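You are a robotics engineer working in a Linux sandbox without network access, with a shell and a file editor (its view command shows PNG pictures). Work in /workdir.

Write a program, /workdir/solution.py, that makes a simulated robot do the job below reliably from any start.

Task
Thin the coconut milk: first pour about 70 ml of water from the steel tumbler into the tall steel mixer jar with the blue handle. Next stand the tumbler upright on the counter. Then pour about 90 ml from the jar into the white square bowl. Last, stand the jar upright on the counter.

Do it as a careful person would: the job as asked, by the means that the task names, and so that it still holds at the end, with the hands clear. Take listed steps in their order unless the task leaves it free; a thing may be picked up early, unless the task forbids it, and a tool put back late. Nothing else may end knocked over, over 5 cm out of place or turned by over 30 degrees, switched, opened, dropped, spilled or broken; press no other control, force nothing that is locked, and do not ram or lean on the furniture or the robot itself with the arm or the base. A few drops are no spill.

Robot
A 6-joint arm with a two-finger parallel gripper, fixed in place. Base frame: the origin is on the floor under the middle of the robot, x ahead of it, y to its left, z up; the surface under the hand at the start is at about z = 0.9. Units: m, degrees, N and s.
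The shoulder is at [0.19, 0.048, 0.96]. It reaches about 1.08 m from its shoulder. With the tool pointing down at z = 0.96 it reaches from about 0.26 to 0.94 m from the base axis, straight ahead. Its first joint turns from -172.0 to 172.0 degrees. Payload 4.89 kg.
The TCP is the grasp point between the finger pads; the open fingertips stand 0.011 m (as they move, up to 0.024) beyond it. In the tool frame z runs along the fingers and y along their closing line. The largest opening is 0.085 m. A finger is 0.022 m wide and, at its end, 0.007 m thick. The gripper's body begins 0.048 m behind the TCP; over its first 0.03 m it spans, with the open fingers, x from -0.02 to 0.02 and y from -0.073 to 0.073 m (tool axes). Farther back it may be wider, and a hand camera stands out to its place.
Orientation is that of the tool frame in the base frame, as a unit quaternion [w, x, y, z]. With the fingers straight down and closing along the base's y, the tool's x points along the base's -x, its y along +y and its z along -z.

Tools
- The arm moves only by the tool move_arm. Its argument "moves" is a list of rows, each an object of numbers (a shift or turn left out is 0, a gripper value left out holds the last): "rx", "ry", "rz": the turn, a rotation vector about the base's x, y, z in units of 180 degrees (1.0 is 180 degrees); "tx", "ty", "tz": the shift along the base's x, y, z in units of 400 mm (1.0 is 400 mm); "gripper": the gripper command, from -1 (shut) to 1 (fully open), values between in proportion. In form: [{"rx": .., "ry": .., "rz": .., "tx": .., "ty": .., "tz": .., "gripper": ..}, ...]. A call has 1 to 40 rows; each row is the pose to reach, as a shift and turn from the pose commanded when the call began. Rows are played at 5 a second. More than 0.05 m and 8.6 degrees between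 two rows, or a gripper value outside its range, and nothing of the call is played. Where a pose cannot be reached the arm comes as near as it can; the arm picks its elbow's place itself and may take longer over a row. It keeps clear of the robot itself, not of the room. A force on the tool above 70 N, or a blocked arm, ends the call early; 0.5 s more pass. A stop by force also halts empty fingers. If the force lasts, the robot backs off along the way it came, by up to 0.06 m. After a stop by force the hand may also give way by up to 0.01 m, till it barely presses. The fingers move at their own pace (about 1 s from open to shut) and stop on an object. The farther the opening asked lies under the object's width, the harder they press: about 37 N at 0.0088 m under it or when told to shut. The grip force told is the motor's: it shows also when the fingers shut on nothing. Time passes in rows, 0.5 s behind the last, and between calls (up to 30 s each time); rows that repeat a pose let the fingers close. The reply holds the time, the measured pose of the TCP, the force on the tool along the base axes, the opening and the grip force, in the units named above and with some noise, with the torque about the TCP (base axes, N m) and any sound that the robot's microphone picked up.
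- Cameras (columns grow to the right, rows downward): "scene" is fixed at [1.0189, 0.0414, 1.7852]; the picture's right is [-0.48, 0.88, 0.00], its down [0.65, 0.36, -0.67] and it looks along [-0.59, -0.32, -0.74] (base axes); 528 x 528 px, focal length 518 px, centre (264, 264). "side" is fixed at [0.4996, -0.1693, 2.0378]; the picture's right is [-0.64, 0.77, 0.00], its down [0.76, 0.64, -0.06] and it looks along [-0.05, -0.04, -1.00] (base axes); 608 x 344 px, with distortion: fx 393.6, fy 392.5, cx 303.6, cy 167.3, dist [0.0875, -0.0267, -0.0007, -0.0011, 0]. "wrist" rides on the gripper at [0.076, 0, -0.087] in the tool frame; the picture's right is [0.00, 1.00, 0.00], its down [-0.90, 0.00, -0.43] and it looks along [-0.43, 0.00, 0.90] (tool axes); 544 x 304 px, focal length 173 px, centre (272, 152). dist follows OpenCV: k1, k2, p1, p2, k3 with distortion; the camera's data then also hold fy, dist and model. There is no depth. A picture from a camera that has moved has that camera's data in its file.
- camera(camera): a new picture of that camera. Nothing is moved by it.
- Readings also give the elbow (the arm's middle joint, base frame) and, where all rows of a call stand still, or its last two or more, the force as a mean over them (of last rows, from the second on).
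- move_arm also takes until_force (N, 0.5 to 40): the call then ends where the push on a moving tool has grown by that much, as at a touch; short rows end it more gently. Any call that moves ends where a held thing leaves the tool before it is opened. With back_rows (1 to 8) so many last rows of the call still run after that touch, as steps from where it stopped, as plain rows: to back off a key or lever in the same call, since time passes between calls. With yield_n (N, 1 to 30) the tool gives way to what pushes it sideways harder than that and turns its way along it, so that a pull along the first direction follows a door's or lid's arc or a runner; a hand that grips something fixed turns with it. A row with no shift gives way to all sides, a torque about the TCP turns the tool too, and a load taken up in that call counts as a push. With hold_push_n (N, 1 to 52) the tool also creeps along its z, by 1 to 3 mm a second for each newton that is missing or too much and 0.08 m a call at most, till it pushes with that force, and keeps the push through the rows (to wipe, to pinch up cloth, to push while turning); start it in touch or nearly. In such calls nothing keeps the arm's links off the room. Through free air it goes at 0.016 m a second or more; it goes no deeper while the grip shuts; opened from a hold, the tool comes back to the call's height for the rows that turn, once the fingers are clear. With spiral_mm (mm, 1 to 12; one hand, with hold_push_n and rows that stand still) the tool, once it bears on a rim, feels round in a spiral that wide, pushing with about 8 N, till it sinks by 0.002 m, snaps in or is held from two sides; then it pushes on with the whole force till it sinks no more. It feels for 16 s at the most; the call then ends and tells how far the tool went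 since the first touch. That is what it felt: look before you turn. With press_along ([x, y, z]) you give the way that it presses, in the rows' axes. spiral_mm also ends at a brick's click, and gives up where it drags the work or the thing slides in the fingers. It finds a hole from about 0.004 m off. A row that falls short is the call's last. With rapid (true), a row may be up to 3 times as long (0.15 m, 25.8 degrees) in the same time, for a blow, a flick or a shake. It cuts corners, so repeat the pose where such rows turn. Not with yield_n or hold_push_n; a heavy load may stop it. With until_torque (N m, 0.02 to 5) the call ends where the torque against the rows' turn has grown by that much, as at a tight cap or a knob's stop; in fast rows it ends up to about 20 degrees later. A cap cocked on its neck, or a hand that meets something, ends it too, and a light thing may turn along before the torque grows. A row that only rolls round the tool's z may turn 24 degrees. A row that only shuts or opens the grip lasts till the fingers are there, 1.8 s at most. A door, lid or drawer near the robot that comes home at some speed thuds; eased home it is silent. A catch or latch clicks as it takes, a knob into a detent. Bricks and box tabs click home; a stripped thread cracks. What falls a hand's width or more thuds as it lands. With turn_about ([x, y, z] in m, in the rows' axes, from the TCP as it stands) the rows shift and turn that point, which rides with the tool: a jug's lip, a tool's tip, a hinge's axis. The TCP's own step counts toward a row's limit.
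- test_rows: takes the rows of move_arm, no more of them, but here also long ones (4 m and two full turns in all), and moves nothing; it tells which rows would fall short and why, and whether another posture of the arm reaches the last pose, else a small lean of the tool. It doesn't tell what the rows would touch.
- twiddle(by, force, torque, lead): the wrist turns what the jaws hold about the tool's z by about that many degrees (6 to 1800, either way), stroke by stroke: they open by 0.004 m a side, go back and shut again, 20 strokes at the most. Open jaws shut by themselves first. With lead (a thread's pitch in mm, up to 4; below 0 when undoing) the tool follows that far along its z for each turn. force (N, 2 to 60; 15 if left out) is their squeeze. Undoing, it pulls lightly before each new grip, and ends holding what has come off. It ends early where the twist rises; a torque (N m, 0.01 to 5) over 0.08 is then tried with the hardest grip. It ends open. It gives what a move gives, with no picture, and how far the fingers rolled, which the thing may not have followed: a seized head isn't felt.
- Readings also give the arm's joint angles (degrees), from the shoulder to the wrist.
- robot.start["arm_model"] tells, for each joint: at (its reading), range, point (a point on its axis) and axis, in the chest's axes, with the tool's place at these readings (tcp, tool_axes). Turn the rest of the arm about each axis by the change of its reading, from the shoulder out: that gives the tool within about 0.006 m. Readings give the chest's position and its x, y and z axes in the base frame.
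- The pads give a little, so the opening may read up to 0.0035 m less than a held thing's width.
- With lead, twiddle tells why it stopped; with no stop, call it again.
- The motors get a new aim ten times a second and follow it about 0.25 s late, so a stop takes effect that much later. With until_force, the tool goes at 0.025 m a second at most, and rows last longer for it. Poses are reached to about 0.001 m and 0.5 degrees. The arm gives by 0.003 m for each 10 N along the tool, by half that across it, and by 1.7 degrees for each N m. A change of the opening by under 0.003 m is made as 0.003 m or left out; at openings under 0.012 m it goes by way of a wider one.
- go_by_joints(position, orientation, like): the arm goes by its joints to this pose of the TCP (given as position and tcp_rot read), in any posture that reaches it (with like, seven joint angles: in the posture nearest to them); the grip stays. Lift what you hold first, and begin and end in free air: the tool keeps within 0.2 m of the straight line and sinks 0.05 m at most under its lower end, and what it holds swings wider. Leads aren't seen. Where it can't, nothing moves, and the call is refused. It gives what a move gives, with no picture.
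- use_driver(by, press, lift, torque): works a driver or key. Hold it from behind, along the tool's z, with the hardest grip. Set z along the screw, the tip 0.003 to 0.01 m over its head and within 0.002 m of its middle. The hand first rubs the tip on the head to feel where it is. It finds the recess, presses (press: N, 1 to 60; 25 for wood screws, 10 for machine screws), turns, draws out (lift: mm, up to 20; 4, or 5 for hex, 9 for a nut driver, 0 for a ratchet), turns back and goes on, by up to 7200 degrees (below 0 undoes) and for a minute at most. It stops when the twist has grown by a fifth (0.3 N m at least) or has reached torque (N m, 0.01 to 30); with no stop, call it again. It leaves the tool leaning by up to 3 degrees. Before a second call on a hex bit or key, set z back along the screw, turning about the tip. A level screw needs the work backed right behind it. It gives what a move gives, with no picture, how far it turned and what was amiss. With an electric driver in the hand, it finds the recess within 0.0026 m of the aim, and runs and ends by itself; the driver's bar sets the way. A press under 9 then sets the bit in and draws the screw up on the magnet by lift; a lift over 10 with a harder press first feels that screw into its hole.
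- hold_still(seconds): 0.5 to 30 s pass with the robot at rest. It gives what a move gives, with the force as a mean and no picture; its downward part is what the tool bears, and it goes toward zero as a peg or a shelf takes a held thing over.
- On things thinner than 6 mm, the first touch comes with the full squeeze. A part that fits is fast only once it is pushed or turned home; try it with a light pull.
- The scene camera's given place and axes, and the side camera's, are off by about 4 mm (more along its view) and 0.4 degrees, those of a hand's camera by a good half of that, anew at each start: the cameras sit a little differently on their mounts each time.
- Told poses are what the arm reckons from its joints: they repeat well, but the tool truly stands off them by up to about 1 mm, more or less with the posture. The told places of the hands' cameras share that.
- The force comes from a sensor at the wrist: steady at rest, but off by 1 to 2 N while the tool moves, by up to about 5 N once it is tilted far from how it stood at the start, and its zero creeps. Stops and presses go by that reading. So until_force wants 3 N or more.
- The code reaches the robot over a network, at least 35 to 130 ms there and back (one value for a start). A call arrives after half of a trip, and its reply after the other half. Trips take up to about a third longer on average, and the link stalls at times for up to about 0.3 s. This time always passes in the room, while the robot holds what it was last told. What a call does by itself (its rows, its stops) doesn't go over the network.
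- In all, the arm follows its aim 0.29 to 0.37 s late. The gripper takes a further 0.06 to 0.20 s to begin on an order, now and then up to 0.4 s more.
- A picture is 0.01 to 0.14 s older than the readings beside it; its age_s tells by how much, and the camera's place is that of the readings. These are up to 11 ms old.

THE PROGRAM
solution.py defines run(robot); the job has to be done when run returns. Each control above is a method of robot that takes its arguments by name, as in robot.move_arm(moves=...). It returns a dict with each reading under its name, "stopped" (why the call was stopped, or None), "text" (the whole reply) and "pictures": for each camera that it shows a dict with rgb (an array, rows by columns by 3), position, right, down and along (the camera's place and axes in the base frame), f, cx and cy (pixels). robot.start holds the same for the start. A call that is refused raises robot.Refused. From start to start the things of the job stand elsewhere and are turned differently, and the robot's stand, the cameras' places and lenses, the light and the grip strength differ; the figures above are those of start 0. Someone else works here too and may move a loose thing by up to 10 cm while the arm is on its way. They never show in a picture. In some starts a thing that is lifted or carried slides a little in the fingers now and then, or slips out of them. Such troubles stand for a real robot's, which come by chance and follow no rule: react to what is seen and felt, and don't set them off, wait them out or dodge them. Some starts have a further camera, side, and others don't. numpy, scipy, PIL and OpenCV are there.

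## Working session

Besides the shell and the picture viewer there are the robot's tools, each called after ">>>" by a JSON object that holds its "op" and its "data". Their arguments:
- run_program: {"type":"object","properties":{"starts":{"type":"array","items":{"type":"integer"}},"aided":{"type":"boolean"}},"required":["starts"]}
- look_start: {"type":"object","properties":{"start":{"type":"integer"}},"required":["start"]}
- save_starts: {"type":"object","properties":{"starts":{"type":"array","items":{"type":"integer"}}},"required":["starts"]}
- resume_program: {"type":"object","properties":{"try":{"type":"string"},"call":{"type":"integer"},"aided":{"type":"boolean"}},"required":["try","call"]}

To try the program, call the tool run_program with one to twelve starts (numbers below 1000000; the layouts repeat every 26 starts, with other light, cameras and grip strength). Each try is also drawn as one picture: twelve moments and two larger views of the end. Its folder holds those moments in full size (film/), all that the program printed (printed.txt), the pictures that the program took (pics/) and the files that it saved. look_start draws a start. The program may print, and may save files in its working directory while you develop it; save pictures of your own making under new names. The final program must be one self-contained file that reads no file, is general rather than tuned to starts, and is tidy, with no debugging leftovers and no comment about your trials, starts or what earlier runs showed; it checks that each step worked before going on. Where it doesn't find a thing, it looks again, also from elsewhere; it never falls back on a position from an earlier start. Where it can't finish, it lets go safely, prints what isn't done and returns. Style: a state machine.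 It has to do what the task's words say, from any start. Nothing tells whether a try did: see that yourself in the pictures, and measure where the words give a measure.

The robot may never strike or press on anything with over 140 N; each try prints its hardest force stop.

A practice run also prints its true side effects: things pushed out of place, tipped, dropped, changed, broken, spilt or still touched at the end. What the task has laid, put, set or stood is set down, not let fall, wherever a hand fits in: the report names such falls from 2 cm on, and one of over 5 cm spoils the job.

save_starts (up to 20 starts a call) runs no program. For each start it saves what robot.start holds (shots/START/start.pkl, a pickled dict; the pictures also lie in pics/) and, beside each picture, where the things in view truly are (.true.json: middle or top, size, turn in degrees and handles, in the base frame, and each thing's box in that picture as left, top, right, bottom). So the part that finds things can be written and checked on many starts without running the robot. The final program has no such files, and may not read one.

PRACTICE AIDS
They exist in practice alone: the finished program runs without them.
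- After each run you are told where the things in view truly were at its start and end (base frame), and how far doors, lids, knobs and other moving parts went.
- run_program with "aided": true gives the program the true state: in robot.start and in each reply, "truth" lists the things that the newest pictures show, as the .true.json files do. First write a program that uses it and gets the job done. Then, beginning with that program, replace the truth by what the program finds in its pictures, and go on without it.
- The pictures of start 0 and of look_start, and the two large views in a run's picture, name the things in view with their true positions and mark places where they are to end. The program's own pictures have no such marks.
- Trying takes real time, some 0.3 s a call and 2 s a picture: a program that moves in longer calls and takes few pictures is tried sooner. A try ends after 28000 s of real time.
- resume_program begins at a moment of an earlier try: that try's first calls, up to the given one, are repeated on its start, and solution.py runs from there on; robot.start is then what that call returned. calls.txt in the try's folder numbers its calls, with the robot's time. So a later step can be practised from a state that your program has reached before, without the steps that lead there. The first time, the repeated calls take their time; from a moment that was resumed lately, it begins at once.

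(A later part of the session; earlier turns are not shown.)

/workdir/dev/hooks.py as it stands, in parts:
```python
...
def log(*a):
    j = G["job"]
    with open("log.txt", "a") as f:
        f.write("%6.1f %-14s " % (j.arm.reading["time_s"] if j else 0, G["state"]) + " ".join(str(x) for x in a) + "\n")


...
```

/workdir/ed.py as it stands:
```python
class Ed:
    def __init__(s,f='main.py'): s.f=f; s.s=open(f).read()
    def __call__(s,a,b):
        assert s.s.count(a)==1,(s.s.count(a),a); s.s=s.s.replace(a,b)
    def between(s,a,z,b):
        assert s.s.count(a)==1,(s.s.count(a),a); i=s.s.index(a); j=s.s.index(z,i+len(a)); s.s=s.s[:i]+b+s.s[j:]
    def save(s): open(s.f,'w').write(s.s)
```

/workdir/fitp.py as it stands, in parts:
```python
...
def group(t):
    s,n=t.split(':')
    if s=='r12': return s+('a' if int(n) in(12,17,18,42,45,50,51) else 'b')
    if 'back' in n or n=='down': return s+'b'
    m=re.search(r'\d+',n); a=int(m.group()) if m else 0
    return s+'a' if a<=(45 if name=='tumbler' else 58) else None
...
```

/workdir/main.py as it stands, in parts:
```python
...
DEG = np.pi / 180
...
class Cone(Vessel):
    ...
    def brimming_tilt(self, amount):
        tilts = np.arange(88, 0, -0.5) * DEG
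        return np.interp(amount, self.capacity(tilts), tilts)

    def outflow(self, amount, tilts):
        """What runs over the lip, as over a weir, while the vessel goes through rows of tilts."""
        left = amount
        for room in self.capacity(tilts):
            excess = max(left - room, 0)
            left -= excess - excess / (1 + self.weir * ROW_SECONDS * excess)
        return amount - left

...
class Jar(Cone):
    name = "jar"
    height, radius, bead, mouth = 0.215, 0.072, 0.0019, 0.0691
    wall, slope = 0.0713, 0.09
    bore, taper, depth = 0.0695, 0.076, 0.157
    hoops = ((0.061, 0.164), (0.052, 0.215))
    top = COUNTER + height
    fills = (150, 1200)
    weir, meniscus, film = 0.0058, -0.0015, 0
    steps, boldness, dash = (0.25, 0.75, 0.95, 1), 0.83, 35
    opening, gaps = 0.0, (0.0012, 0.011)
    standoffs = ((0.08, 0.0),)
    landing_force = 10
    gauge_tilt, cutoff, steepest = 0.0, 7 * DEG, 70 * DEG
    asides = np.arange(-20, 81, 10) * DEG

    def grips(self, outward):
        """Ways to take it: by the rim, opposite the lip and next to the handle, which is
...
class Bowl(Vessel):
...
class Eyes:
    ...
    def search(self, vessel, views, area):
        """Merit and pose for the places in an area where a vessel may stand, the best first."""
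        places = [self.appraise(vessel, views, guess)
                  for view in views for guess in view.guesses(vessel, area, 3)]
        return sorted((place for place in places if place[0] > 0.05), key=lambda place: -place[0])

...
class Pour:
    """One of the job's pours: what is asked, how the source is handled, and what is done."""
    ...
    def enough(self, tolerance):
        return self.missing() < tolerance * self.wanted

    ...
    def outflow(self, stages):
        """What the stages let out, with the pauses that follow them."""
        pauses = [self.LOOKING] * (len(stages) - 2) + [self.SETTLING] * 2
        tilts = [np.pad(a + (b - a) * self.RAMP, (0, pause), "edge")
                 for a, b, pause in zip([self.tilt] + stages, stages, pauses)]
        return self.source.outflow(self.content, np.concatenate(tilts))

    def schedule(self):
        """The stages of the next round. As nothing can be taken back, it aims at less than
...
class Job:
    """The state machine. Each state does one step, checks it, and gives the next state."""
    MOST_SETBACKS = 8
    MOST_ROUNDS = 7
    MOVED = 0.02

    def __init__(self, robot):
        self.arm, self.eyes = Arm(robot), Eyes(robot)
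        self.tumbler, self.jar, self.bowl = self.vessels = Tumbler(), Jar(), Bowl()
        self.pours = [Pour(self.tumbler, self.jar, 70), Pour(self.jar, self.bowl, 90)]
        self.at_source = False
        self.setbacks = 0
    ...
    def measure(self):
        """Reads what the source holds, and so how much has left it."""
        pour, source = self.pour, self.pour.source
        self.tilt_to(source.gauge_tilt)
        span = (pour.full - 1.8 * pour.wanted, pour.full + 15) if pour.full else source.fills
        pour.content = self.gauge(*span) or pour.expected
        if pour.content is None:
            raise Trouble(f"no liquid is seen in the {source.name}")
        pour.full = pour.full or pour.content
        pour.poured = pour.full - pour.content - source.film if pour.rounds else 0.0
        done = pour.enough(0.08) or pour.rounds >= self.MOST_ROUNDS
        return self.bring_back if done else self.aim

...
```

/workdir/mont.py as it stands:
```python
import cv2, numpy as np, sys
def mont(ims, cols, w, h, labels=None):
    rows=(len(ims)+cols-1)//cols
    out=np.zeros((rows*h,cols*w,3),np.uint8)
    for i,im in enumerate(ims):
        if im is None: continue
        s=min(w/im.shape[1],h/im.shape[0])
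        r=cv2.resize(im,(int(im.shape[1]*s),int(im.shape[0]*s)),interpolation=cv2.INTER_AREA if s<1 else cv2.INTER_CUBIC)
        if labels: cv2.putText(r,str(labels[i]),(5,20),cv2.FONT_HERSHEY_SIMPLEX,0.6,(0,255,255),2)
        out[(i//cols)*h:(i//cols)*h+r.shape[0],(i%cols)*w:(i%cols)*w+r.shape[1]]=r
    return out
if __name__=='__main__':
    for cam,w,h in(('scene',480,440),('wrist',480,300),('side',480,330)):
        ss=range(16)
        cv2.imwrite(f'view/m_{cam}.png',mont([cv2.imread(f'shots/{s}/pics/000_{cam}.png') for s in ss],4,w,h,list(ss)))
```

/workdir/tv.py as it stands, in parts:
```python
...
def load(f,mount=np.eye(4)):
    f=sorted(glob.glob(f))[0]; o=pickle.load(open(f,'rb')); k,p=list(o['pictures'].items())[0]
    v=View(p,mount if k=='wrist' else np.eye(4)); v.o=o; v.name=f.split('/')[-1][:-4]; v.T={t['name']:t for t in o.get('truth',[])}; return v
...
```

```bash
cd /workdir && cat > _a.py <<'EOF'
import numpy as np
rng=np.random.default_rng(0)
def sim(b1,b2,acc,rev,N=20000):
    out=[];rs=[];rg=[]
    for _ in range(N):
        x=0;bias=rng.normal(0,3.0);est=0;r=0;g=0;com=rng.normal()
        while True:
            while 90-est>=acc*90 and r<7:
                miss=90-est
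                if miss>35: w=b1*miss; d=w+(1.5+5*com+6*rng.standard_t(6))*w/75
                else: w=b2*miss; d=w+(1+1.5*com+rng.normal(0,2.8)+(13 if rng.random()<0.05 else 0))*(0.6+0.4*w/15)
                x+=max(d,0);r+=1;est=x+bias+rng.normal(0,2)
            c=0.7*(x+rng.normal(0,3)-est); est+=c; bias+=c
            if 90-est<rev*90 or r>=7: break
            g+=1; bias+=rng.normal(0,2)
        out.append(x);rs.append(r);rg.append(g)
    e=np.array(out)-90
    return 'mean %+.1f sd %.1f  >9 %.3f >13.5 %.3f >18 %.4f rounds %.2f regrips %.2f'%(e.mean(),e.std(),(abs(e)>9).mean(),(abs(e)>13.5).mean(),(abs(e)>18).mean(),np.mean(rs),np.mean(rg))
for p in [(.83,.83,.08,.1),(.75,.75,.08,.1),(.75,.75,.06,.1),(.7,.7,.06,.1),(.7,.7,.05,.1),(.65,.65,.05,.1),(.6,.6,.05,.1),(.75,.6,.05,.1),(.7,.7,.06,.08)]:
    print(p,sim(*p))
EOF
python3 _a.py
```

```text
(0.83, 0.83, 0.08, 0.1) mean -0.4 sd 5.2  >9 0.072 >13.5 0.017 >18 0.0039 rounds 1.92 regrips 0.04
(0.75, 0.75, 0.08, 0.1) mean -1.2 sd 5.0  >9 0.067 >13.5 0.013 >18 0.0026 rounds 2.30 regrips 0.05
(0.75, 0.75, 0.06, 0.1) mean -0.5 sd 4.9  >9 0.060 >13.5 0.013 >18 0.0024 rounds 2.44 regrips 0.02
(0.7, 0.7, 0.06, 0.1) mean -0.7 sd 4.8  >9 0.058 >13.5 0.010 >18 0.0013 rounds 2.73 regrips 0.03
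(0.7, 0.7, 0.05, 0.1) mean -0.2 sd 4.8  >9 0.059 >13.5 0.011 >18 0.0012 rounds 2.85 regrips 0.02
(0.65, 0.65, 0.05, 0.1) mean -0.4 sd 4.6  >9 0.053 >13.5 0.006 >18 0.0008 rounds 3.19 regrips 0.02
(0.6, 0.6, 0.05, 0.1) mean -0.7 sd 4.5  >9 0.047 >13.5 0.005 >18 0.0005 rounds 3.56 regrips 0.02
(0.75, 0.6, 0.05, 0.1) mean -0.8 sd 4.6  >9 0.048 >13.5 0.006 >18 0.0008 rounds 2.97 regrips 0.02
(0.7, 0.7, 0.06, 0.08) mean -0.3 sd 4.7  >9 0.053 >13.5 0.010 >18 0.0014 rounds 2.81 regrips 0.07
```

```bash
cd /workdir && ls runs/039_start145/film; ls runs/039_start145/pics | head -8;  ls runs/039_start145/pics | tail -8; python3 -c "
from PIL import Image; import glob
for f in sorted(glob.glob('runs/039_start145/film/*.png')): print(f,Image.open(f).size)"; cat c13.py; cat tv.py
```

```text
00_0s.png
01_19s.png
02_37s.png
03_53s.png
04_72s.png
05_90s.png
06_121s.png
07_143s.png
08_172s.png
09_207s.png
10_247s.png
11_282s.png
000_scene.json
000_scene.png
000_side.json
000_side.png
000_wrist.json
000_wrist.png
004_wrist.json
004_wrist.png
133_wrist.json
133_wrist.png
138_wrist.json
138_wrist.png
143_wrist.json
143_wrist.png
147_wrist.json
147_wrist.png
runs/039_start145/film/00_0s.png (640, 400)
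runs/039_start145/film/01_19s.png (640, 400)
runs/039_start145/film/02_37s.png (640, 400)
runs/039_start145/film/03_53s.png (640, 400)
runs/039_start145/film/04_72s.png (640, 400)
runs/039_start145/film/05_90s.png (640, 400)
runs/039_start145/film/06_121s.png (640, 400)
runs/039_start145/film/07_143s.png (640, 400)
runs/039_start145/film/08_172s.png (640, 400)
runs/039_start145/film/09_207s.png (640, 400)
runs/039_start145/film/10_247s.png (640, 400)
runs/039_start145/film/11_282s.png (640, 400)
from tv import *
ims=[];labs=[]
for run in sys.argv[1:]:
  for f in sorted(glob.glob(f'runs/{run}/p*_check_bowl_wrist.pkl'))[-1:]:
    v=lp(run,int(f.split('/')[-1][1:4])); b=Bowl(); b.content=95
    sup,pose=v.pinpoint(b,v.o['vessels']['bowl'])
    am=np.arange(0,250,.5); s=v.shore_support(b,pose,am); ml=am[s.argmax()]
    c=v.pixels(place_of(pose)); box=(c[0]-65,c[1]-65,c[0]+65,c[1]+65)
    ims.append(draw(v,[shoreline(v,b,pose,ml)[::3]],sc=4,box=box,gam=1.5)); labs.append(f'{run} {ml}')
    print(run,ml,round(s.max(),2),place_of(pose),v.focal, s[120:280:10].round(2))
sheet(ims,3,labs)
import sys,pickle,glob,time
from main import *
from mont import mont
np.set_printoptions(precision=4,suppress=True,linewidth=200)
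def load(f,mount=np.eye(4)):
    f=sorted(glob.glob(f))[0]; o=pickle.load(open(f,'rb')); k,p=list(o['pictures'].items())[0]
    v=View(p,mount if k=='wrist' else np.eye(4)); v.o=o; v.name=f.split('/')[-1][:-4]; v.T={t['name']:t for t in o.get('truth',[])}; return v
def tpose(T,v):
    t=T[dict(tumbler='steel tumbler',jar='mixer jar',bowl='square bowl')[v.name]]
    return v.standing((np.array(t['centre'])-(0.027*heading(t['yaw']*DEG) if v.name=='jar' else 0))[:2],t['yaw']*DEG)
def draw(v,curves,sc=2,box=None,gam=0.8):
    im=cv2.resize((255*(v.rgb[...,::-1]/255.)**gam).astype(np.uint8),None,fx=sc,fy=sc,interpolation=cv2.INTER_CUBIC)
    for k,P in enumerate(curves):
        for u in v.pixels(P.reshape(-1,3)):
            if np.abs(u).max()<5000: cv2.circle(im,tuple(int(x) for x in ((u+0.5)*sc-0.5)*16),12,[(0,0,255),(0,255,0),(255,128,0),(0,255,255)][k%4],-1,cv2.LINE_AA,4)
    if box: l,t,r,b=box; im=im[int(t*sc):int(b*sc),int(l*sc):int(r*sc)]
    return np.ascontiguousarray(im)
def sheet(ims,cols,labs=None,out='view/a.png'):
    cv2.imwrite(out,mont(ims,cols,max(i.shape[1] for i in ims),max(i.shape[0] for i in ims),labs or ['']*len(ims)))
def outl(v,ves,pose): return transform(pose,ves.outline(v.eye_in(pose))[:,0])
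def lp(run,n):
    f=glob.glob(f'runs/{run}/p{n:03d}_*.pkl')[0]; o=pickle.load(open(f,'rb')); return load(f,o['mount'])
def held(v):
    p=v.o['pour']; ves=dict(tumbler=Tumbler,jar=Jar)[p['source']](); sup,pose=v.follow(ves,v.o['tool'],p['grip']); return ves,pose,sup
def shoreline(v,ves,pose,ml):
    up=pose[2,:3]; lv=np.linspace(-ves.depth-0.01,0,300); h=np.interp(ml,ves.amount(np.arccos(min(up[2],1)),lv),lv)
    L,ok=ves.shore(up,np.array([h]),v.eye_in(pose)); return transform(pose,L[ok][::2,0])
```

View /workdir/runs/039_start145/film.png

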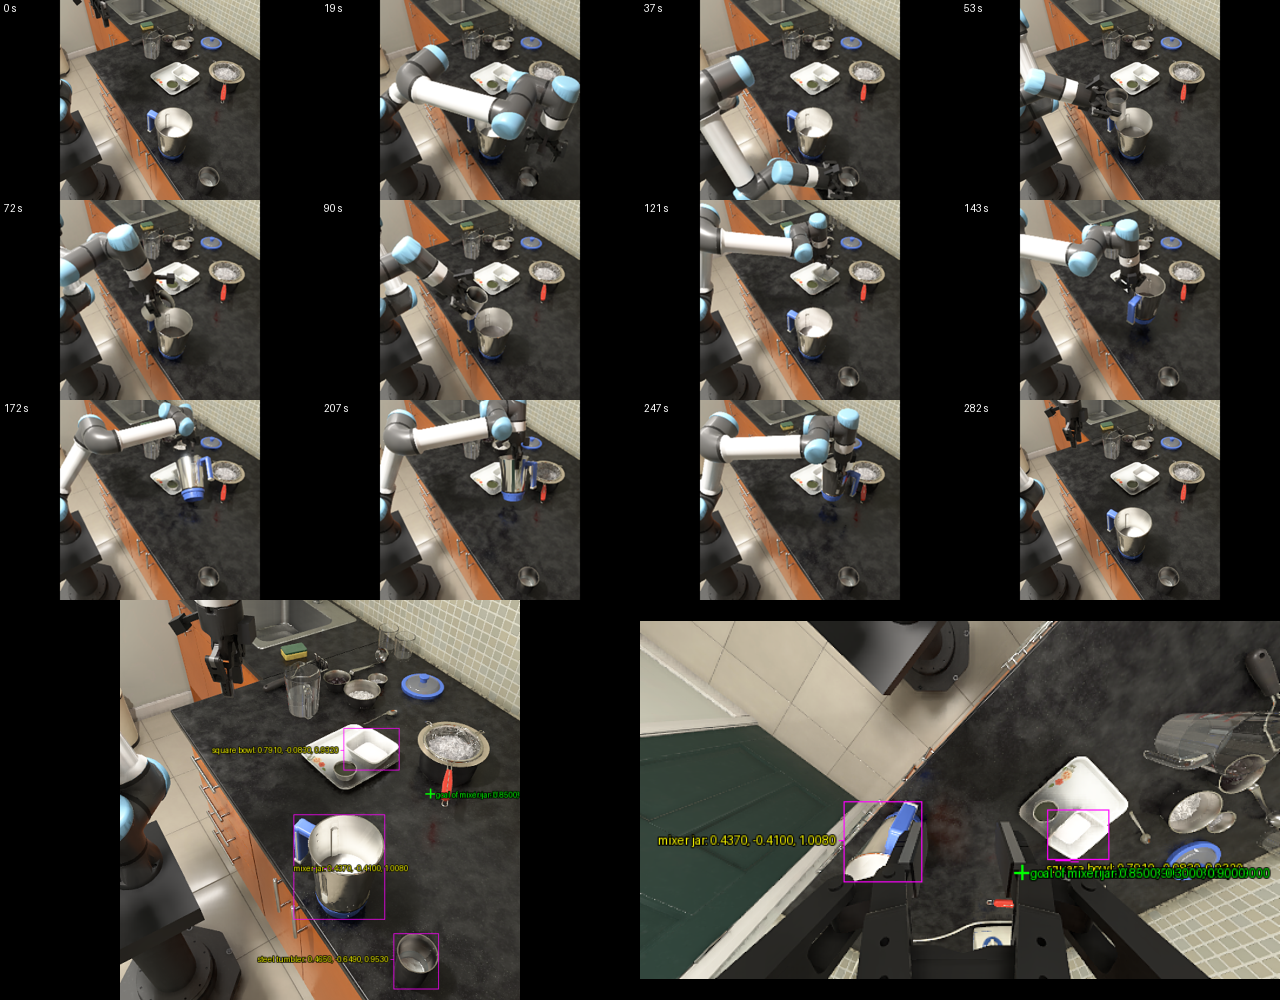

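```bash
cd /workdir && cat > _a.py <<'EOF'
import glob,re,pickle,numpy as np
R=[]
for d in sorted(glob.glob('runs/03[0-689]*')):
    try: L=open(d+'/log.txt').read()
    except: continue
    b=re.findall(r'shore bowl (\S+)',L)
    if len(b)!=1: continue
    p=re.findall(r'measure +done.*poured (\S+)',L)
    F=[]
    for f in sorted(glob.glob(d+'/p*_measure_wrist.pkl')):
        o=pickle.load(open(f,'rb'))
        if o['pour']['source']=='jar' and 'mean force' in o['reading']:
            e=(o['pour']['rounds'],o['reading']['time_s'],o['reading']['mean force'][2],*o['reading']['moment'])
            if e not in F: F.append(e)
    if not F: continue
    F=np.array(F); a=F[F[:,0]==0]; z=F[F[:,0]==F[-1,0]]
    if not len(a): continue
    w=(z[0,2]-a[-1,2])/9.81e-3
    m=(np.hypot(*a[-1,3:5])-np.hypot(*z[0,3:5]))/0.066/9.81e-3
    R.append((float(p[-1]),float(b[0]),w,m)); print(d,np.round(R[-1],1),z[0,1]-a[-1,1])
R=np.array(R); print(R.mean(0))
for i in range(4):
    for j in range(i): print(i,j,(R[:,i]-R[:,j]).std().round(1))
EOF
python3 _a.py
```

```text
runs/030_start52 [ 86.   87.5  87.7 154.4] 37.89999999999998
runs/030_start54 [100.  102.5  81.5  64.7] 38.60000000000002
runs/030_start57 [ 97.5 101.   99.9  93.4] 38.099999999999994
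runs/030_start58 [ 84.5  89.5  85.6 -49.5] 37.69999999999999
runs/030_start60 [ 97.5  94.5 128.4 237.5] 38.5
runs/030_start63 [100.5  98.  118.2 208.9] 37.69999999999999
runs/030_start64 [ 88.5  84.5  60.1 -37.4] 37.099999999999994
runs/030_start65 [ 99.5 100.  100.9 152.4] 38.69999999999999
runs/030_start66 [89.  85.  39.8 92.8] 38.19999999999999
runs/031_start29 [ 86.5  79.  112.1 218.8] 40.29999999999998
runs/031_start38 [ 79.5  87.5 134.6   7. ] 41.0
runs/031_start41 [ 83.5  92.  167.2  77. ] 41.60000000000002
runs/031_start54 [101.  105.   74.4 139.2] 40.900000000000006
runs/031_start55 [83.5 83.5 54.   7. ] 39.5
runs/031_start57 [ 86.5  88.5  74.4 178. ] 38.80000000000001
runs/031_start61 [ 95.   88.5 136.6 -77.1] 79.29999999999998
runs/031_start62 [ 85.5  85.5  95.8 -45.3] 41.0
runs/031_start63 [108.  104.   93.8 -24.4] 42.19999999999999
runs/031_start65 [ 89.   86.  117.2 106.3] 39.30000000000001
runs/031_start66 [90.5 88.  90.7 68.1] 43.60000000000002
runs/032_start33 [ 84.5  87.5 107.  -53.4] 113.9
runs/032_start54 [104.  104.  126.4 146.8] 77.29999999999998
runs/032_start61 [ 91.   89.  140.7   8.4] 83.69999999999999
runs/032_start63 [ 85.5  79.5  47.9 135.4] 37.80000000000001
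runs/032_start78 [ 84.5  90.  125.4 -41.1] 76.49999999999997
runs/032_start79 [ 99.  103.  144.8  48. ] 74.4
runs/032_start82 [ 91.   92.5 109.1 166.7] 75.80000000000001
runs/032_start84 [ 62.  112.5 127.4  42.6] 41.0
runs/032_start86 [ 82.5  86.   85.6 271.3] 114.4
runs/032_start88 [ 90.   81.5 121.3 203.2] 38.599999999999994
runs/032_start91 [ 84.5  86.   99.9 170. ] 76.0
runs/032_start93 [ 87.5  90.   95.8 -29.7] 82.1
runs/033_start104 [ 87.5  90.  126.4 -62.6] 39.30000000000001
runs/033_start114 [ 99.5  87.   97.9 315.9] 37.70000000000002
runs/033_start117 [99.  99.5 86.6 16.6] 72.5
runs/033_start80 [ 86.   86.   19.4 106.7] 36.5
runs/033_start81 [101.5 103.5  93.8  64.2] 84.9
runs/033_start83 [ 94.   88.   96.8 108.5] 75.5
runs/033_start84 [105.  101.5  92.8 154.4] 115.10000000000002
runs/033_start85 [ 83.   90.  184.5 101.2] 70.89999999999998
runs/033_start87 [98.  90.5 75.4 66.7] 74.6
runs/033_start89 [ 88.5  87.5 -35.7 113.4] 73.30000000000001
runs/033_start92 [ 92.  103.5  15.3  56.7] 114.0
runs/036_start105 [100.5 108.  119.3 139.2] 79.70000000000002
runs/036_start106 [ 92.   92.5 131.5 233.7] 84.4
runs/036_start107 [  83.5   82.   125.4 -105.9] 40.5
runs/036_start108 [ 89.   90.  107.   65.7] 76.9
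runs/036_start109 [85.5 87.5 -6.1 88.7] 76.00000000000003
runs/036_start110 [ 87.   80.   10.2 146.1] 78.6
runs/036_start111 [ 84.5  81.  172.3  38.5] 116.1
runs/036_start113 [102.5 101.   89.7 104.9] 83.80000000000001
runs/036_start115 [ 99.  101.  121.3 174.7] 76.0
runs/036_start119 [ 90.   91.5 264.  210.5] 86.1
runs/038_start130 [ 84.8  85.5 124.4  71.6] 49.19999999999999
runs/038_start131 [ 85.5  86.  142.7  98.7] 78.10000000000002
runs/038_start132 [ 92.5  97.5 117.2 229.6] 79.70000000000002
runs/038_start134 [ 87.5  87.5  88.7 138.5] 48.400000000000006
runs/038_start135 [ 92.   99.5 189.6 -93.3] 78.19999999999999
runs/038_start136 [ 98.5  92.5 110.1 159.2] 111.4
runs/038_start137 [ 89.   77.5  85.6 -46.2] 48.400000000000006
runs/038_start139 [ 86.5  92.5 167.2 242.1] 102.9
runs/038_start141 [  92.    95.   136.6 -190.3] 76.4
runs/038_start142 [83.  78.5 58.1 46.2] 73.0
runs/039_start118 [88.  81.  78.5 35.1] 81.1
runs/039_start133 [ 88.   84.5 139.7 192.2] 74.0
runs/039_start138 [ 84.   85.  125.4 191. ] 43.900000000000006
runs/039_start140 [106.5 100.  118.2 121.8] 41.900000000000006
runs/039_start145 [100.5 105.5 128.4 228. ] 74.80000000000001
runs/039_start156 [ 85.   87.   78.5 164. ] 44.79999999999998
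runs/039_start157 [ 86.5  87.5 174.3  70.6] 80.30000000000001
runs/039_start162 [ 90.5  87.5 128.4 -64.2] 75.69999999999999
runs/039_start169 [ 93.   98.   90.7 102.5] 75.9
runs/039_start170 [ 87.   82.  101.9  -6.7] 43.0
[ 90.75753425  91.2739726  104.8831916   88.60408649]
1 0 7.6
2 0 46.0
2 1 44.8
3 0 100.2
3 1 101.0
3 2 111.0
```

```bash
cd /workdir && for f in $(grep -l WEIGH runs/*/printed.txt); do echo == $f; grep -v "^$" $f | cut -c1-110 | grep -i "WEIGH\|measure\|check_\|Poured"; done | head -150
```

```text
== runs/012_start11/printed.txt
WEIGH tumbler grasp 255.9 g
WEIGH tumbler grasp 242.6 g
measure tumbler content 145.6 poured 0.0
check_amount tumbler content 64.1 poured 81.5
WEIGH tumbler set_down 168.2 g
WEIGH tumbler set_down 181.4 g
Poured about 82 ml from the tumbler into the jar; the tumbler stands upright.
WEIGH jar grasp 1321.1 g
WEIGH jar grasp 1323.1 g
measure jar content 517.5 poured 0.0
check_amount jar content 411.0 poured 106.5
WEIGH jar set_down 1181.4 g
WEIGH jar set_down 1197.8 g
Poured about 106 ml from the jar into the bowl; the jar stands upright.
== runs/016_start10/printed.txt
WEIGH tumbler grasp 247.2 +- 12.7 g [264. 205. 198. 287. 277. 213. 268. 265.]
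sound tumbler full 0.0 model 156.5 poured 0.0
measure tumbler full 150.5 model 150.5 poured 0.0
measure tumbler full 150.5 model 77.5 poured 74.0
WEIGH tumbler set_down 175.7 +- 10.1 g [143. 165. 162. 201. 164. 231. 155. 185.]
Poured about 74 ml from the tumbler into the jar; the tumbler stands upright.
WEIGH jar grasp 1175.1 +- 37.3 g [1142. 1246. 1163. 1100. 1122. 1409. 1101. 1118.]
sound jar full 0.0 model 510.5 poured 0.0
measure jar full 490.5 model 490.5 poured 0.0
measure jar full 490.5 model 398.5 poured 90.0
WEIGH jar set_down 1149.7 +- 15.8 g [1189. 1129. 1181. 1060. 1203. 1140. 1156. 1140.]
check_bowl jar full 493.1 model 398.5 poured 92.6
Poured about 93 ml from the jar into the bowl; the jar stands upright.
== runs/016_start6/printed.txt
WEIGH tumbler grasp 251.0 +- 3.8 g [238. 248. 256. 244. 262. 263. 261. 238.]
sound tumbler full 0.0 model 180.0 poured 0.0
measure tumbler full 176.5 model 176.5 poured 0.0
measure tumbler full 176.5 model 103.5 poured 68.5
WEIGH tumbler set_down 205.7 +- 12.4 g [182. 175. 245. 232. 214. 154. 192. 251.]
Poured about 69 ml from the tumbler into the jar; the tumbler stands upright.
Not done: 90 ml from the jar into the bowl (about 0 ml are poured).
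== runs/016_start7/printed.txt
WEIGH tumbler grasp 249.4 +- 3.1 g [268. 248. 250. 241. 244. 247. 244. 255.]
sound tumbler full 0.0 model 171.0 poured 0.0
measure tumbler full 172.0 model 172.0 poured 0.0
measure tumbler full 172.0 model 99.0 poured 67.5
WEIGH tumbler set_down 212.5 +- 14.4 g [194. 224. 205. 220. 190. 288. 147. 232.]
Poured about 68 ml from the tumbler into the jar; the tumbler stands upright.
WEIGH jar grasp 1254.3 +- 23.5 g [1211. 1297. 1325. 1254. 1281. 1150. 1186. 1331.]
sound jar full 0.0 model 512.5 poured 0.0
measure jar full 471.5 model 471.5 poured 0.0
measure jar full 471.5 model 379.5 poured 94.0
WEIGH jar set_down 1145.9 +- 20.8 g [1154. 1171. 1011. 1211. 1150. 1172. 1137. 1161.]
check_bowl jar full 485.4 model 379.5 poured 107.9
Poured about 108 ml from the jar into the bowl; the jar stands upright.
== runs/016_start8/printed.txt
WEIGH tumbler grasp 248.7 +- 11.1 g [204. 278. 225. 211. 285. 270. 263. 253.]
sound tumbler full 0.0 model 157.5 poured 0.0
measure tumbler full 151.0 model 151.0 poured 0.0
measure tumbler full 151.0 model 78.0 poured 72.5
WEIGH tumbler set_down 171.5 +- 8.9 g [171. 167. 169. 170. 177. 167. 128. 221.]
Poured about 72 ml from the tumbler into the jar; the tumbler stands upright.
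Setback in 'grasp': stopped in row 1: the held thing left the tool; the commanded pose is now the measured one
sound jar full 0.0 model 517.0 poured 0.0
measure jar full 467.0 model 467.0 poured 0.0
measure jar full 467.0 model 375.0 poured 77.5
measure jar full 467.0 model 362.5 poured 104.0
WEIGH jar set_down 1052.9 +- 32.5 g [1008. 1052.  863. 1143. 1018. 1087. 1128. 1123.]
check_bowl jar full 492.9 model 362.5 poured 129.9
Poured about 130 ml from the jar into the bowl; the jar stands upright.
== runs/019_start0/printed.txt
WEIGH start mean 1210.5 median 1213.0 +- 10.9 g [1160. 1221. 1173. 1242. 1211. 1149. 1200. 1196. 1234. 1215. 1
measure tumbler full 203.5 model 203.5 poured 0.0
measure tumbler full 203.5 model 130.5 poured 68.0
WEIGH after tumbler mean 1275.7 median 1281.3 +- 10.4 g [1278. 1312. 1328. 1213. 1305. 1244. 1304. 1284. 1254.
measure jar full 511.0 model 511.0 poured 0.0
measure jar full 511.0 model 419.0 poured 107.0
check_bowl jar full 506.1 model 419.0 poured 102.1
WEIGH after jar mean 1067.4 median 1167.2 +- 103.3 g [1196. 1162. 1141. 1172. 1129. 1178. 1146. 1199. 1179.  -
== runs/019_start1/printed.txt
WEIGH start mean 1208.7 median 1208.5 +- 10.0 g [1143. 1197. 1180. 1212. 1204. 1239. 1261. 1214. 1205. 1250. 1
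measure tumbler full 175.0 model 175.0 poured 0.0
measure tumbler full 175.0 model 102.0 poured 69.0
WEIGH after tumbler mean 1289.1 median 1276.2 +- 10.6 g [1352. 1270. 1364. 1282. 1255. 1264. 1300. 1314. 1265.
measure jar full 518.0 model 518.0 poured 0.0
measure jar full 518.0 model 426.0 poured 89.5
check_bowl jar full 515.4 model 426.0 poured 86.9
WEIGH after jar mean 1157.8 median 1159.5 +- 9.7 g [1215. 1138. 1157. 1129. 1146. 1207. 1126. 1175. 1170. 1097
== runs/019_start2/printed.txt
WEIGH start mean 1193.6 median 1194.2 +- 12.9 g [1179. 1164. 1150. 1152. 1159. 1236. 1212. 1243. 1235. 1122. 1
measure tumbler full 207.5 model 207.5 poured 0.0
measure tumbler full 207.5 model 134.5 poured 66.0
WEIGH after tumbler mean 1266.5 median 1266.6 +- 8.6 g [1285. 1260. 1306. 1218. 1246. 1268. 1311. 1265. 1293. 
measure jar full 507.5 model 507.5 poured 0.0
measure jar full 507.5 model 415.5 poured 96.0
check_bowl jar full 508.2 model 415.5 poured 96.8
WEIGH after jar mean 1152.3 median 1161.6 +- 13.5 g [1183. 1192. 1170. 1133. 1143. 1188. 1147. 1153. 1204. 118
== runs/019_start9/printed.txt
WEIGH start mean 1224.3 median 1220.7 +- 18.3 g [1198. 1253. 1252. 1221. 1220. 1297. 1168. 1187. 1091. 1273. 1
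measure tumbler full 161.5 model 161.5 poured 0.0
measure tumbler full 161.5 model 88.5 poured 69.5
WEIGH after tumbler mean 1272.1 median 1274.2 +- 13.5 g [1278. 1311. 1265. 1296. 1270. 1232. 1240. 1279. 1347.
measure jar full 508.5 model 508.5 poured 0.0
measure jar full 508.5 model 416.5 poured 62.0
measure jar full 508.5 model 388.5 poured 112.5
check_bowl jar full 509.6 model 388.5 poured 113.6
    weigh("after " + pour.source.name)
  File "solution.py", line 1307, in weigh
    weigh_jar(j, tag, 12)
  File "solution.py", line 1286, in weigh_jar
== runs/020_start1/printed.txt
WEIGH start mean 1178.7 median 1172.8 +- 7.3 g
measure jar full 447.5 model 447.5 poured 0.0
measure jar full 447.5 model 355.5 poured 100.0
check_bowl jar full 446.8 model 355.5 poured 99.2
measure jar full 446.8 model 274.7 poured 197.0
check_bowl jar full 453.1 model 274.7 poured 203.4
WEIGH end mean 959.9 median 957.2 +- 7.9 g
== runs/020_start12/printed.txt
WEIGH start mean 1185.1 median 1183.0 +- 3.2 g
measure jar full 449.0 model 449.0 poured 0.0
measure jar full 449.0 model 357.0 poured 109.5
check_bowl jar full 443.0 model 357.0 poured 103.5
measure jar full 443.0 model 280.5 poured 191.0
check_bowl jar full 450.9 model 280.5 poured 198.9
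WEIGH end mean 973.5 median 973.5 +- 3.5 g
== runs/020_start15/printed.txt
WEIGH start mean 1173.4 median 1172.3 +- 4.2 g
measure jar full 444.5 model 444.5 poured 0.0
measure jar full 444.5 model 352.5 poured 104.5
check_bowl jar full 436.2 model 352.5 poured 96.2
measure jar full 436.2 model 268.7 poured 181.0
check_bowl jar full 449.4 model 268.7 poured 194.1
WEIGH end mean 964.9 median 964.8 +- 3.8 g
== runs/020_start9/printed.txt
WEIGH start mean 1154.4 median 1162.1 +- 9.3 g
    self.check_firm_grip()
  File "solution.py", line 894, in check_firm_grip
== runs/022_start5/printed.txt
measure tumbler full 190.0 model 190.0 poured 0.0
measure tumbler full 190.0 model 117.0 poured 68.0
Poured about 68 ml from the tumbler into the jar; the tumbler stands upright.
WEIGH after tumbler mean 1267.9 median 1268.0 +- 6.3 g
measure jar full 515.0 model 515.0 poured 0.0
measure jar full 515.0 model 423.0 poured 92.0
check_bowl jar full 505.6 model 423.0 poured 82.6
Poured about 83 ml from the jar into the bowl; the jar stands upright.
WEIGH after jar mean 1179.0 median 1173.8 +- 4.7 g
== runs/022_start6/printed.txt
measure tumbler full 180.5 model 180.5 poured 0.0
measure tumbler full 180.5 model 107.5 poured 70.0
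Poured about 70 ml from the tumbler into the jar; the tumbler stands upright.
WEIGH after tumbler mean 1262.4 median 1263.1 +- 3.2 g
measure jar full 521.0 model 521.0 poured 0.0
```

```bash
cd /workdir && for f in $(grep -l WEIGH runs/02[2-9]*/printed.txt runs/03*/printed.txt); do echo == $f; cut -c1-90 $f | grep -i "WEIGH\|Poured about"; done | head -80; ls runs/020_start12 | head -70 | tr '\n' ' '; python3 c13.py 020_start1 020_start12 020_start15 022_start5 022_start6 | cut -c1-60
```

```text
== runs/022_start5/printed.txt
Poured about 68 ml from the tumbler into the jar; the tumbler stands upright.
WEIGH after tumbler mean 1267.9 median 1268.0 +- 6.3 g
Poured about 83 ml from the jar into the bowl; the jar stands upright.
WEIGH after jar mean 1179.0 median 1173.8 +- 4.7 g
== runs/022_start6/printed.txt
Poured about 70 ml from the tumbler into the jar; the tumbler stands upright.
WEIGH after tumbler mean 1262.4 median 1263.1 +- 3.2 g
Poured about 76 ml from the jar into the bowl; the jar stands upright.
WEIGH after jar mean 1174.8 median 1172.7 +- 3.6 g
== runs/022_start8/printed.txt
Poured about 70 ml from the tumbler into the jar; the tumbler stands upright.
WEIGH after tumbler mean 1262.3 median 1265.9 +- 7.3 g
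Poured about 84 ml from the jar into the bowl; the jar stands upright.
WEIGH after jar mean 1181.9 median 1176.2 +- 8.2 g
calls.txt film film.png log.txt p001_inspect_wrist.pkl p002_inspect_wrist.pkl p003_reach_wrist.pkl p004_reach_wrist.pkl p005_check_standing_wrist.pkl p006_reach_wrist.pkl p007_reach_wrist.pkl p008_check_standing_wrist.pkl p009_reach_wrist.pkl p010_reach_wrist.pkl p011_check_standing_wrist.pkl p012_reach_wrist.pkl p013_reach_wrist.pkl p014_check_standing_wrist.pkl p015_inspect_wrist.pkl p016_reach_wrist.pkl p017_reach_wrist.pkl p018_lift_wrist.pkl p019_carry_wrist.pkl p020_carry_scene.pkl p021_carry_side.pkl p022_measure_wrist.pkl p023_measure_wrist.pkl p024_measure_wrist.pkl p025_aim_wrist.pkl p026_tip_wrist.pkl p027_tip_wrist.pkl p028_measure_wrist.pkl p029_measure_wrist.pkl p030_measure_wrist.pkl p031_set_down_wrist.pkl p032_check_standing_wrist.pkl p033_check_bowl_wrist.pkl p034_reach_wrist.pkl p035_reach_wrist.pkl p036_lift_wrist.pkl p037_carry_wrist.pkl p038_carry_scene.pkl p039_carry_side.pkl p040_aim_wrist.pkl p041_tip_wrist.pkl p042_tip_wrist.pkl p043_measure_wrist.pkl p044_measure_wrist.pkl p045_measure_wrist.pkl p046_set_down_wrist.pkl p047_check_standing_wrist.pkl p048_check_bowl_wrist.pkl p049_reach_wrist.pkl p050_reach_wrist.pkl p051_check_standing_wrist.pkl p052_reach_wrist.pkl p053_reach_wrist.pkl p054_check_standing_wrist.pkl p055_reach_wrist.pkl p056_reach_wrist.pkl p057_check_standing_wrist.pkl p058_reach_wrist.pkl p059_reach_wrist.pkl p060_check_standing_wrist.pkl pics printed.txt solution.py 020_start1 216.5 0.69 [ 0.7901 -0.1362  0.9574] [173.3 173.3
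020_start12 222.0 0.3 [ 0.7375 -0.1308  0.9559] [173.3 173.3
020_start15 92.0 0.28 [ 0.7871 -0.0814  0.9559] [173.3 173.3
022_start5 87.5 0.73 [ 0.7421 -0.0845  0.9561] [173.3 173.3]
022_start6 83.0 0.91 [ 0.8417 -0.0849  0.9566] [173.3 173.3]
```

```bash
cd /workdir && cat > _a.py <<'EOF'
import glob,re,numpy as np
D=[]
for d in sorted(glob.glob('runs/03[0-689]*')):
    try: L=open(d+'/log.txt').read().split('\n')
    except: continue
    b=[float(m.group(1)) for l in L for m in [re.search(r'shore bowl (\S+)',l)] if m]
    if len(b)!=1 or '032_start84' in d: continue
    G=[];cur=[];fs={}
    for l in L:
        m=re.search(r'measure +#(\d+) follow sup (\S+)',l)
        if m: fs[m.group(1)]=max(fs.get(m.group(1),0),float(m.group(2)))
        m=re.search(r'measure +#(\d+) shore jar (\S+) ml sup (\S+)',l)
        if m: cur.append((float(m.group(2)),float(m.group(3)),fs.get(m.group(1),0)))
        if re.search('measure +done',l) and cur: G.append(np.array(cur)); cur=[]
    if len(G)>1: D.append((d,G[0],G[-1],b[0]))
def top(g,k):
    s=g[:,1]+k*g[:,2]; return np.median(g[np.argsort(-s)[:3],0])
F=dict(median=lambda g:np.median(g[:,0]),mean=lambda g:g[:,0].mean(),top3=lambda g:top(g,0),top3f=lambda g:top(g,3),best=lambda g:g[(g[:,1]+3*g[:,2]).argmax(),0])
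for k,f in F.items():
    e=np.array([f(a)-f(z)-b for d,a,z,b in D]); e2=np.array([f(z)+b for d,a,z,b in D]); e3=np.array([f(a) for d,a,z,b in D])
    print(k,len(e),'diff-bowl %.1f sd %.1f max %.1f | after+bowl %.1f sd %.1f | before %.1f sd %.1f'%(e.mean(),e.std(),abs(e).max(),e2.mean(),e2.std(),e3.mean(),e3.std()))
EOF
python3 _a.py; grep -H Setback runs/*_start65/printed.txt runs/*_start85/printed.txt runs/*_start54/printed.txt runs/*_start105/printed.txt | cut -c1-140; ls -d runs/*_start{65,85,54,105}
```

```text
median 72 diff-bowl 0.3 sd 4.6 max 12.5 | after+bowl 511.5 sd 5.4 | before 511.9 sd 4.8
mean 72 diff-bowl 0.3 sd 4.7 max 12.7 | after+bowl 511.5 sd 5.2 | before 511.8 sd 4.7
top3 72 diff-bowl 0.1 sd 5.4 max 21.0 | after+bowl 511.8 sd 5.0 | before 511.9 sd 4.8
top3f 72 diff-bowl 0.2 sd 4.7 max 12.5 | after+bowl 511.8 sd 5.1 | before 512.0 sd 4.7
best 72 diff-bowl 0.2 sd 5.3 max 21.5 | after+bowl 511.7 sd 5.0 | before 511.9 sd 4.8
runs/031_start65/printed.txt:Setback in 'lift': the tumbler has slid in the fingers.
runs/031_start65/printed.txt:Setback in 'carry': stopped in row 10: the held thing left the tool; the commanded pose is now the measured one
runs/033_start85/printed.txt:Setback in 'carry': stopped in row 8: the held thing left the tool; the commanded pose is now the measured one.
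runs/030_start54/printed.txt:Setback in 'lift': stopped in row 14: the held thing left the tool; the commanded pose is now the measured one.
runs/032_start54/printed.txt:Setback in 'lift': the jar has slid in the fingers.
runs/036_start105/printed.txt:Setback in 'lift': the jar has slid in the fingers.
runs/036_start105/printed.txt:Setback in 'set_down': stopped in row 3: the held thing left the tool; the commanded pose is now the measured 
runs/030_start54
runs/030_start65
runs/031_start54
runs/031_start65
runs/032_start54
runs/033_start85
runs/036_start105
```

```bash
cd /workdir && cat > _a.py <<'EOF'
from ed import Ed
rep=Ed('main.py')
rep("(0.25, 0.75, 0.95, 1), 0.83, 35","(0.25, 0.75, 0.95, 1), 0.72, 40")
rep("pour.enough(0.08)","pour.enough(0.06)")
rep("MOST_ROUNDS = 7","MOST_ROUNDS = 9")
rep.save()
EOF
python3 _a.py; diff main.py main_v39.py; awk 'length>100' main.py; python3 -m pyflakes main.py 2>&1 | head -3
python3 - <<'EOF'
import ast,re,collections
src=open('/workdir/main.py').read(); t=ast.parse(src)
defs=set()
for n in ast.walk(t):
    if isinstance(n,(ast.FunctionDef,ast.ClassDef)): defs.add(n.name)
    if isinstance(n,ast.Name) and isinstance(n.ctx,ast.Store): defs.add(n.id)
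    if isinstance(n,ast.Attribute) and isinstance(n.ctx,ast.Store): defs.add(n.attr)
loads={n.id for n in ast.walk(t) if isinstance(n,ast.Name) and isinstance(n.ctx,ast.Load)}|{n.attr for n in ast.walk(t) if isinstance(n,ast.Attribute) and isinstance(n.ctx,ast.Load)}
print('unused',defs-loads); print(re.findall(r'open\(|truth|pickle|aided',src))
EOF
python3 mock.py $(seq 0 15) | cut -c1-170
cat > _a.py <<'EOF'
from main import *
for miss in (90,45,40,30,20,10,5.5):
    p=Pour(Jar(),Bowl(),90); p.poured=90-miss; p.content=512-p.poured; p.rounds=int(miss<90); p.tilt=p.source.brimming_tilt(p.content)-7*DEG
    s=p.schedule(); print(miss,round(p.tilt/DEG,1),(np.array(s)/DEG).round(2),round(float(p.outflow(s)),1))
EOF
python3 _a.py
```

```text
255c255
<     steps, boldness, dash = (0.25, 0.75, 0.95, 1), 0.72, 40
---
>     steps, boldness, dash = (0.25, 0.75, 0.95, 1), 0.83, 35
849c849
<     MOST_ROUNDS = 9
---
>     MOST_ROUNDS = 7
1090c1090
<         done = pour.enough(0.06) or pour.rounds >= self.MOST_ROUNDS
---
>         done = pour.enough(0.08) or pour.rounds >= self.MOST_ROUNDS
python3.13: No module named pyflakes
unused {'__init__', '_'}
[]
0 t 184 calls 63 pics 48 cpu 1.5 ['tumbler az  -10 turn   22 strain 1.93', 'jar az   49 turn   89 strain 0.41'] []
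1 t 186 calls 63 pics 48 cpu 1.7 ['tumbler az  -20 turn    5 strain 0.41', 'jar az   60 turn   32 strain 1.10'] []
2 t 191 calls 63 pics 48 cpu 1.8 ['tumbler az   24 turn   18 strain 1.07', 'jar az   49 turn  101 strain 0.41'] []
3 t 181 calls 62 pics 48 cpu 1.7 ['tumbler az  -18 turn    6 strain 0.37', 'jar az   60 turn   90 strain 1.10'] []
4 t 187 calls 63 pics 48 cpu 1.2 ['tumbler az   47 turn   29 strain 0.87', 'jar az   64 turn   71 strain 0.87'] []
5 t 193 calls 63 pics 48 cpu 1.3 ['tumbler az   17 turn   69 strain 4.09', 'jar az   53 turn   78 strain 0.25'] []
6 t 190 calls 63 pics 48 cpu 1.5 ['tumbler az   22 turn    2 strain 0.98', 'jar az   74 turn  156 strain 2.05'] []
7 t 187 calls 63 pics 48 cpu 1.5 ['tumbler az   17 turn   -9 strain 0.91', 'jar az   49 turn  -86 strain 0.41'] []
8 t 186 calls 63 pics 48 cpu 1.7 ['tumbler az   28 turn   11 strain 0.93', 'jar az   64 turn   74 strain 0.87'] []
9 t 185 calls 63 pics 48 cpu 1.4 ['tumbler az  -28 turn   24 strain 3.59', 'jar az   49 turn   90 strain 0.41'] []
10 t 189 calls 63 pics 48 cpu 1.7 ['tumbler az  -15 turn    8 strain 0.62', 'jar az   57 turn  -37 strain 2.01'] []
11 t 179 calls 63 pics 48 cpu 1.5 ['tumbler az   21 turn   -1 strain 0.79', 'jar az   53 turn    7 strain 0.25'] []
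12 t 185 calls 63 pics 48 cpu 1.7 ['tumbler az  -26 turn   27 strain 3.24', 'jar az   49 turn   85 strain 0.41'] []
13 t 200 calls 65 pics 48 cpu 1.5 ['tumbler az  -24 turn    1 strain 0.95', 'jar az   56 turn  167 strain 2.01'] []
14 t 188 calls 63 pics 46 cpu 1.6 ['tumbler az   30 turn   82 strain 4.21', 'jar az   53 turn   87 strain 0.25'] []
15 t 196 calls 65 pics 48 cpu 1.5 ['tumbler az  -28 turn   -0 strain 2.01', 'jar az   64 turn  175 strain 0.94'] []
90 53.4 [61.09 62.53 63.11 63.26 56.29] 64.8
45 54.8 [62.23 63.1  63.44 63.53 56.29] 32.4
40 55.0 [64.8  56.29] 28.8
30 55.3 [64.71 56.29] 21.6
20 55.6 [64.56 56.29] 14.4
10 56.0 [64.3  56.29] 7.2
5.5 56.1 [64.09 56.29] 3.9
```

```bash
cd /workdir && cp main.py main_v40.py && cp main.py solution.py
```

```text
(no output)
```

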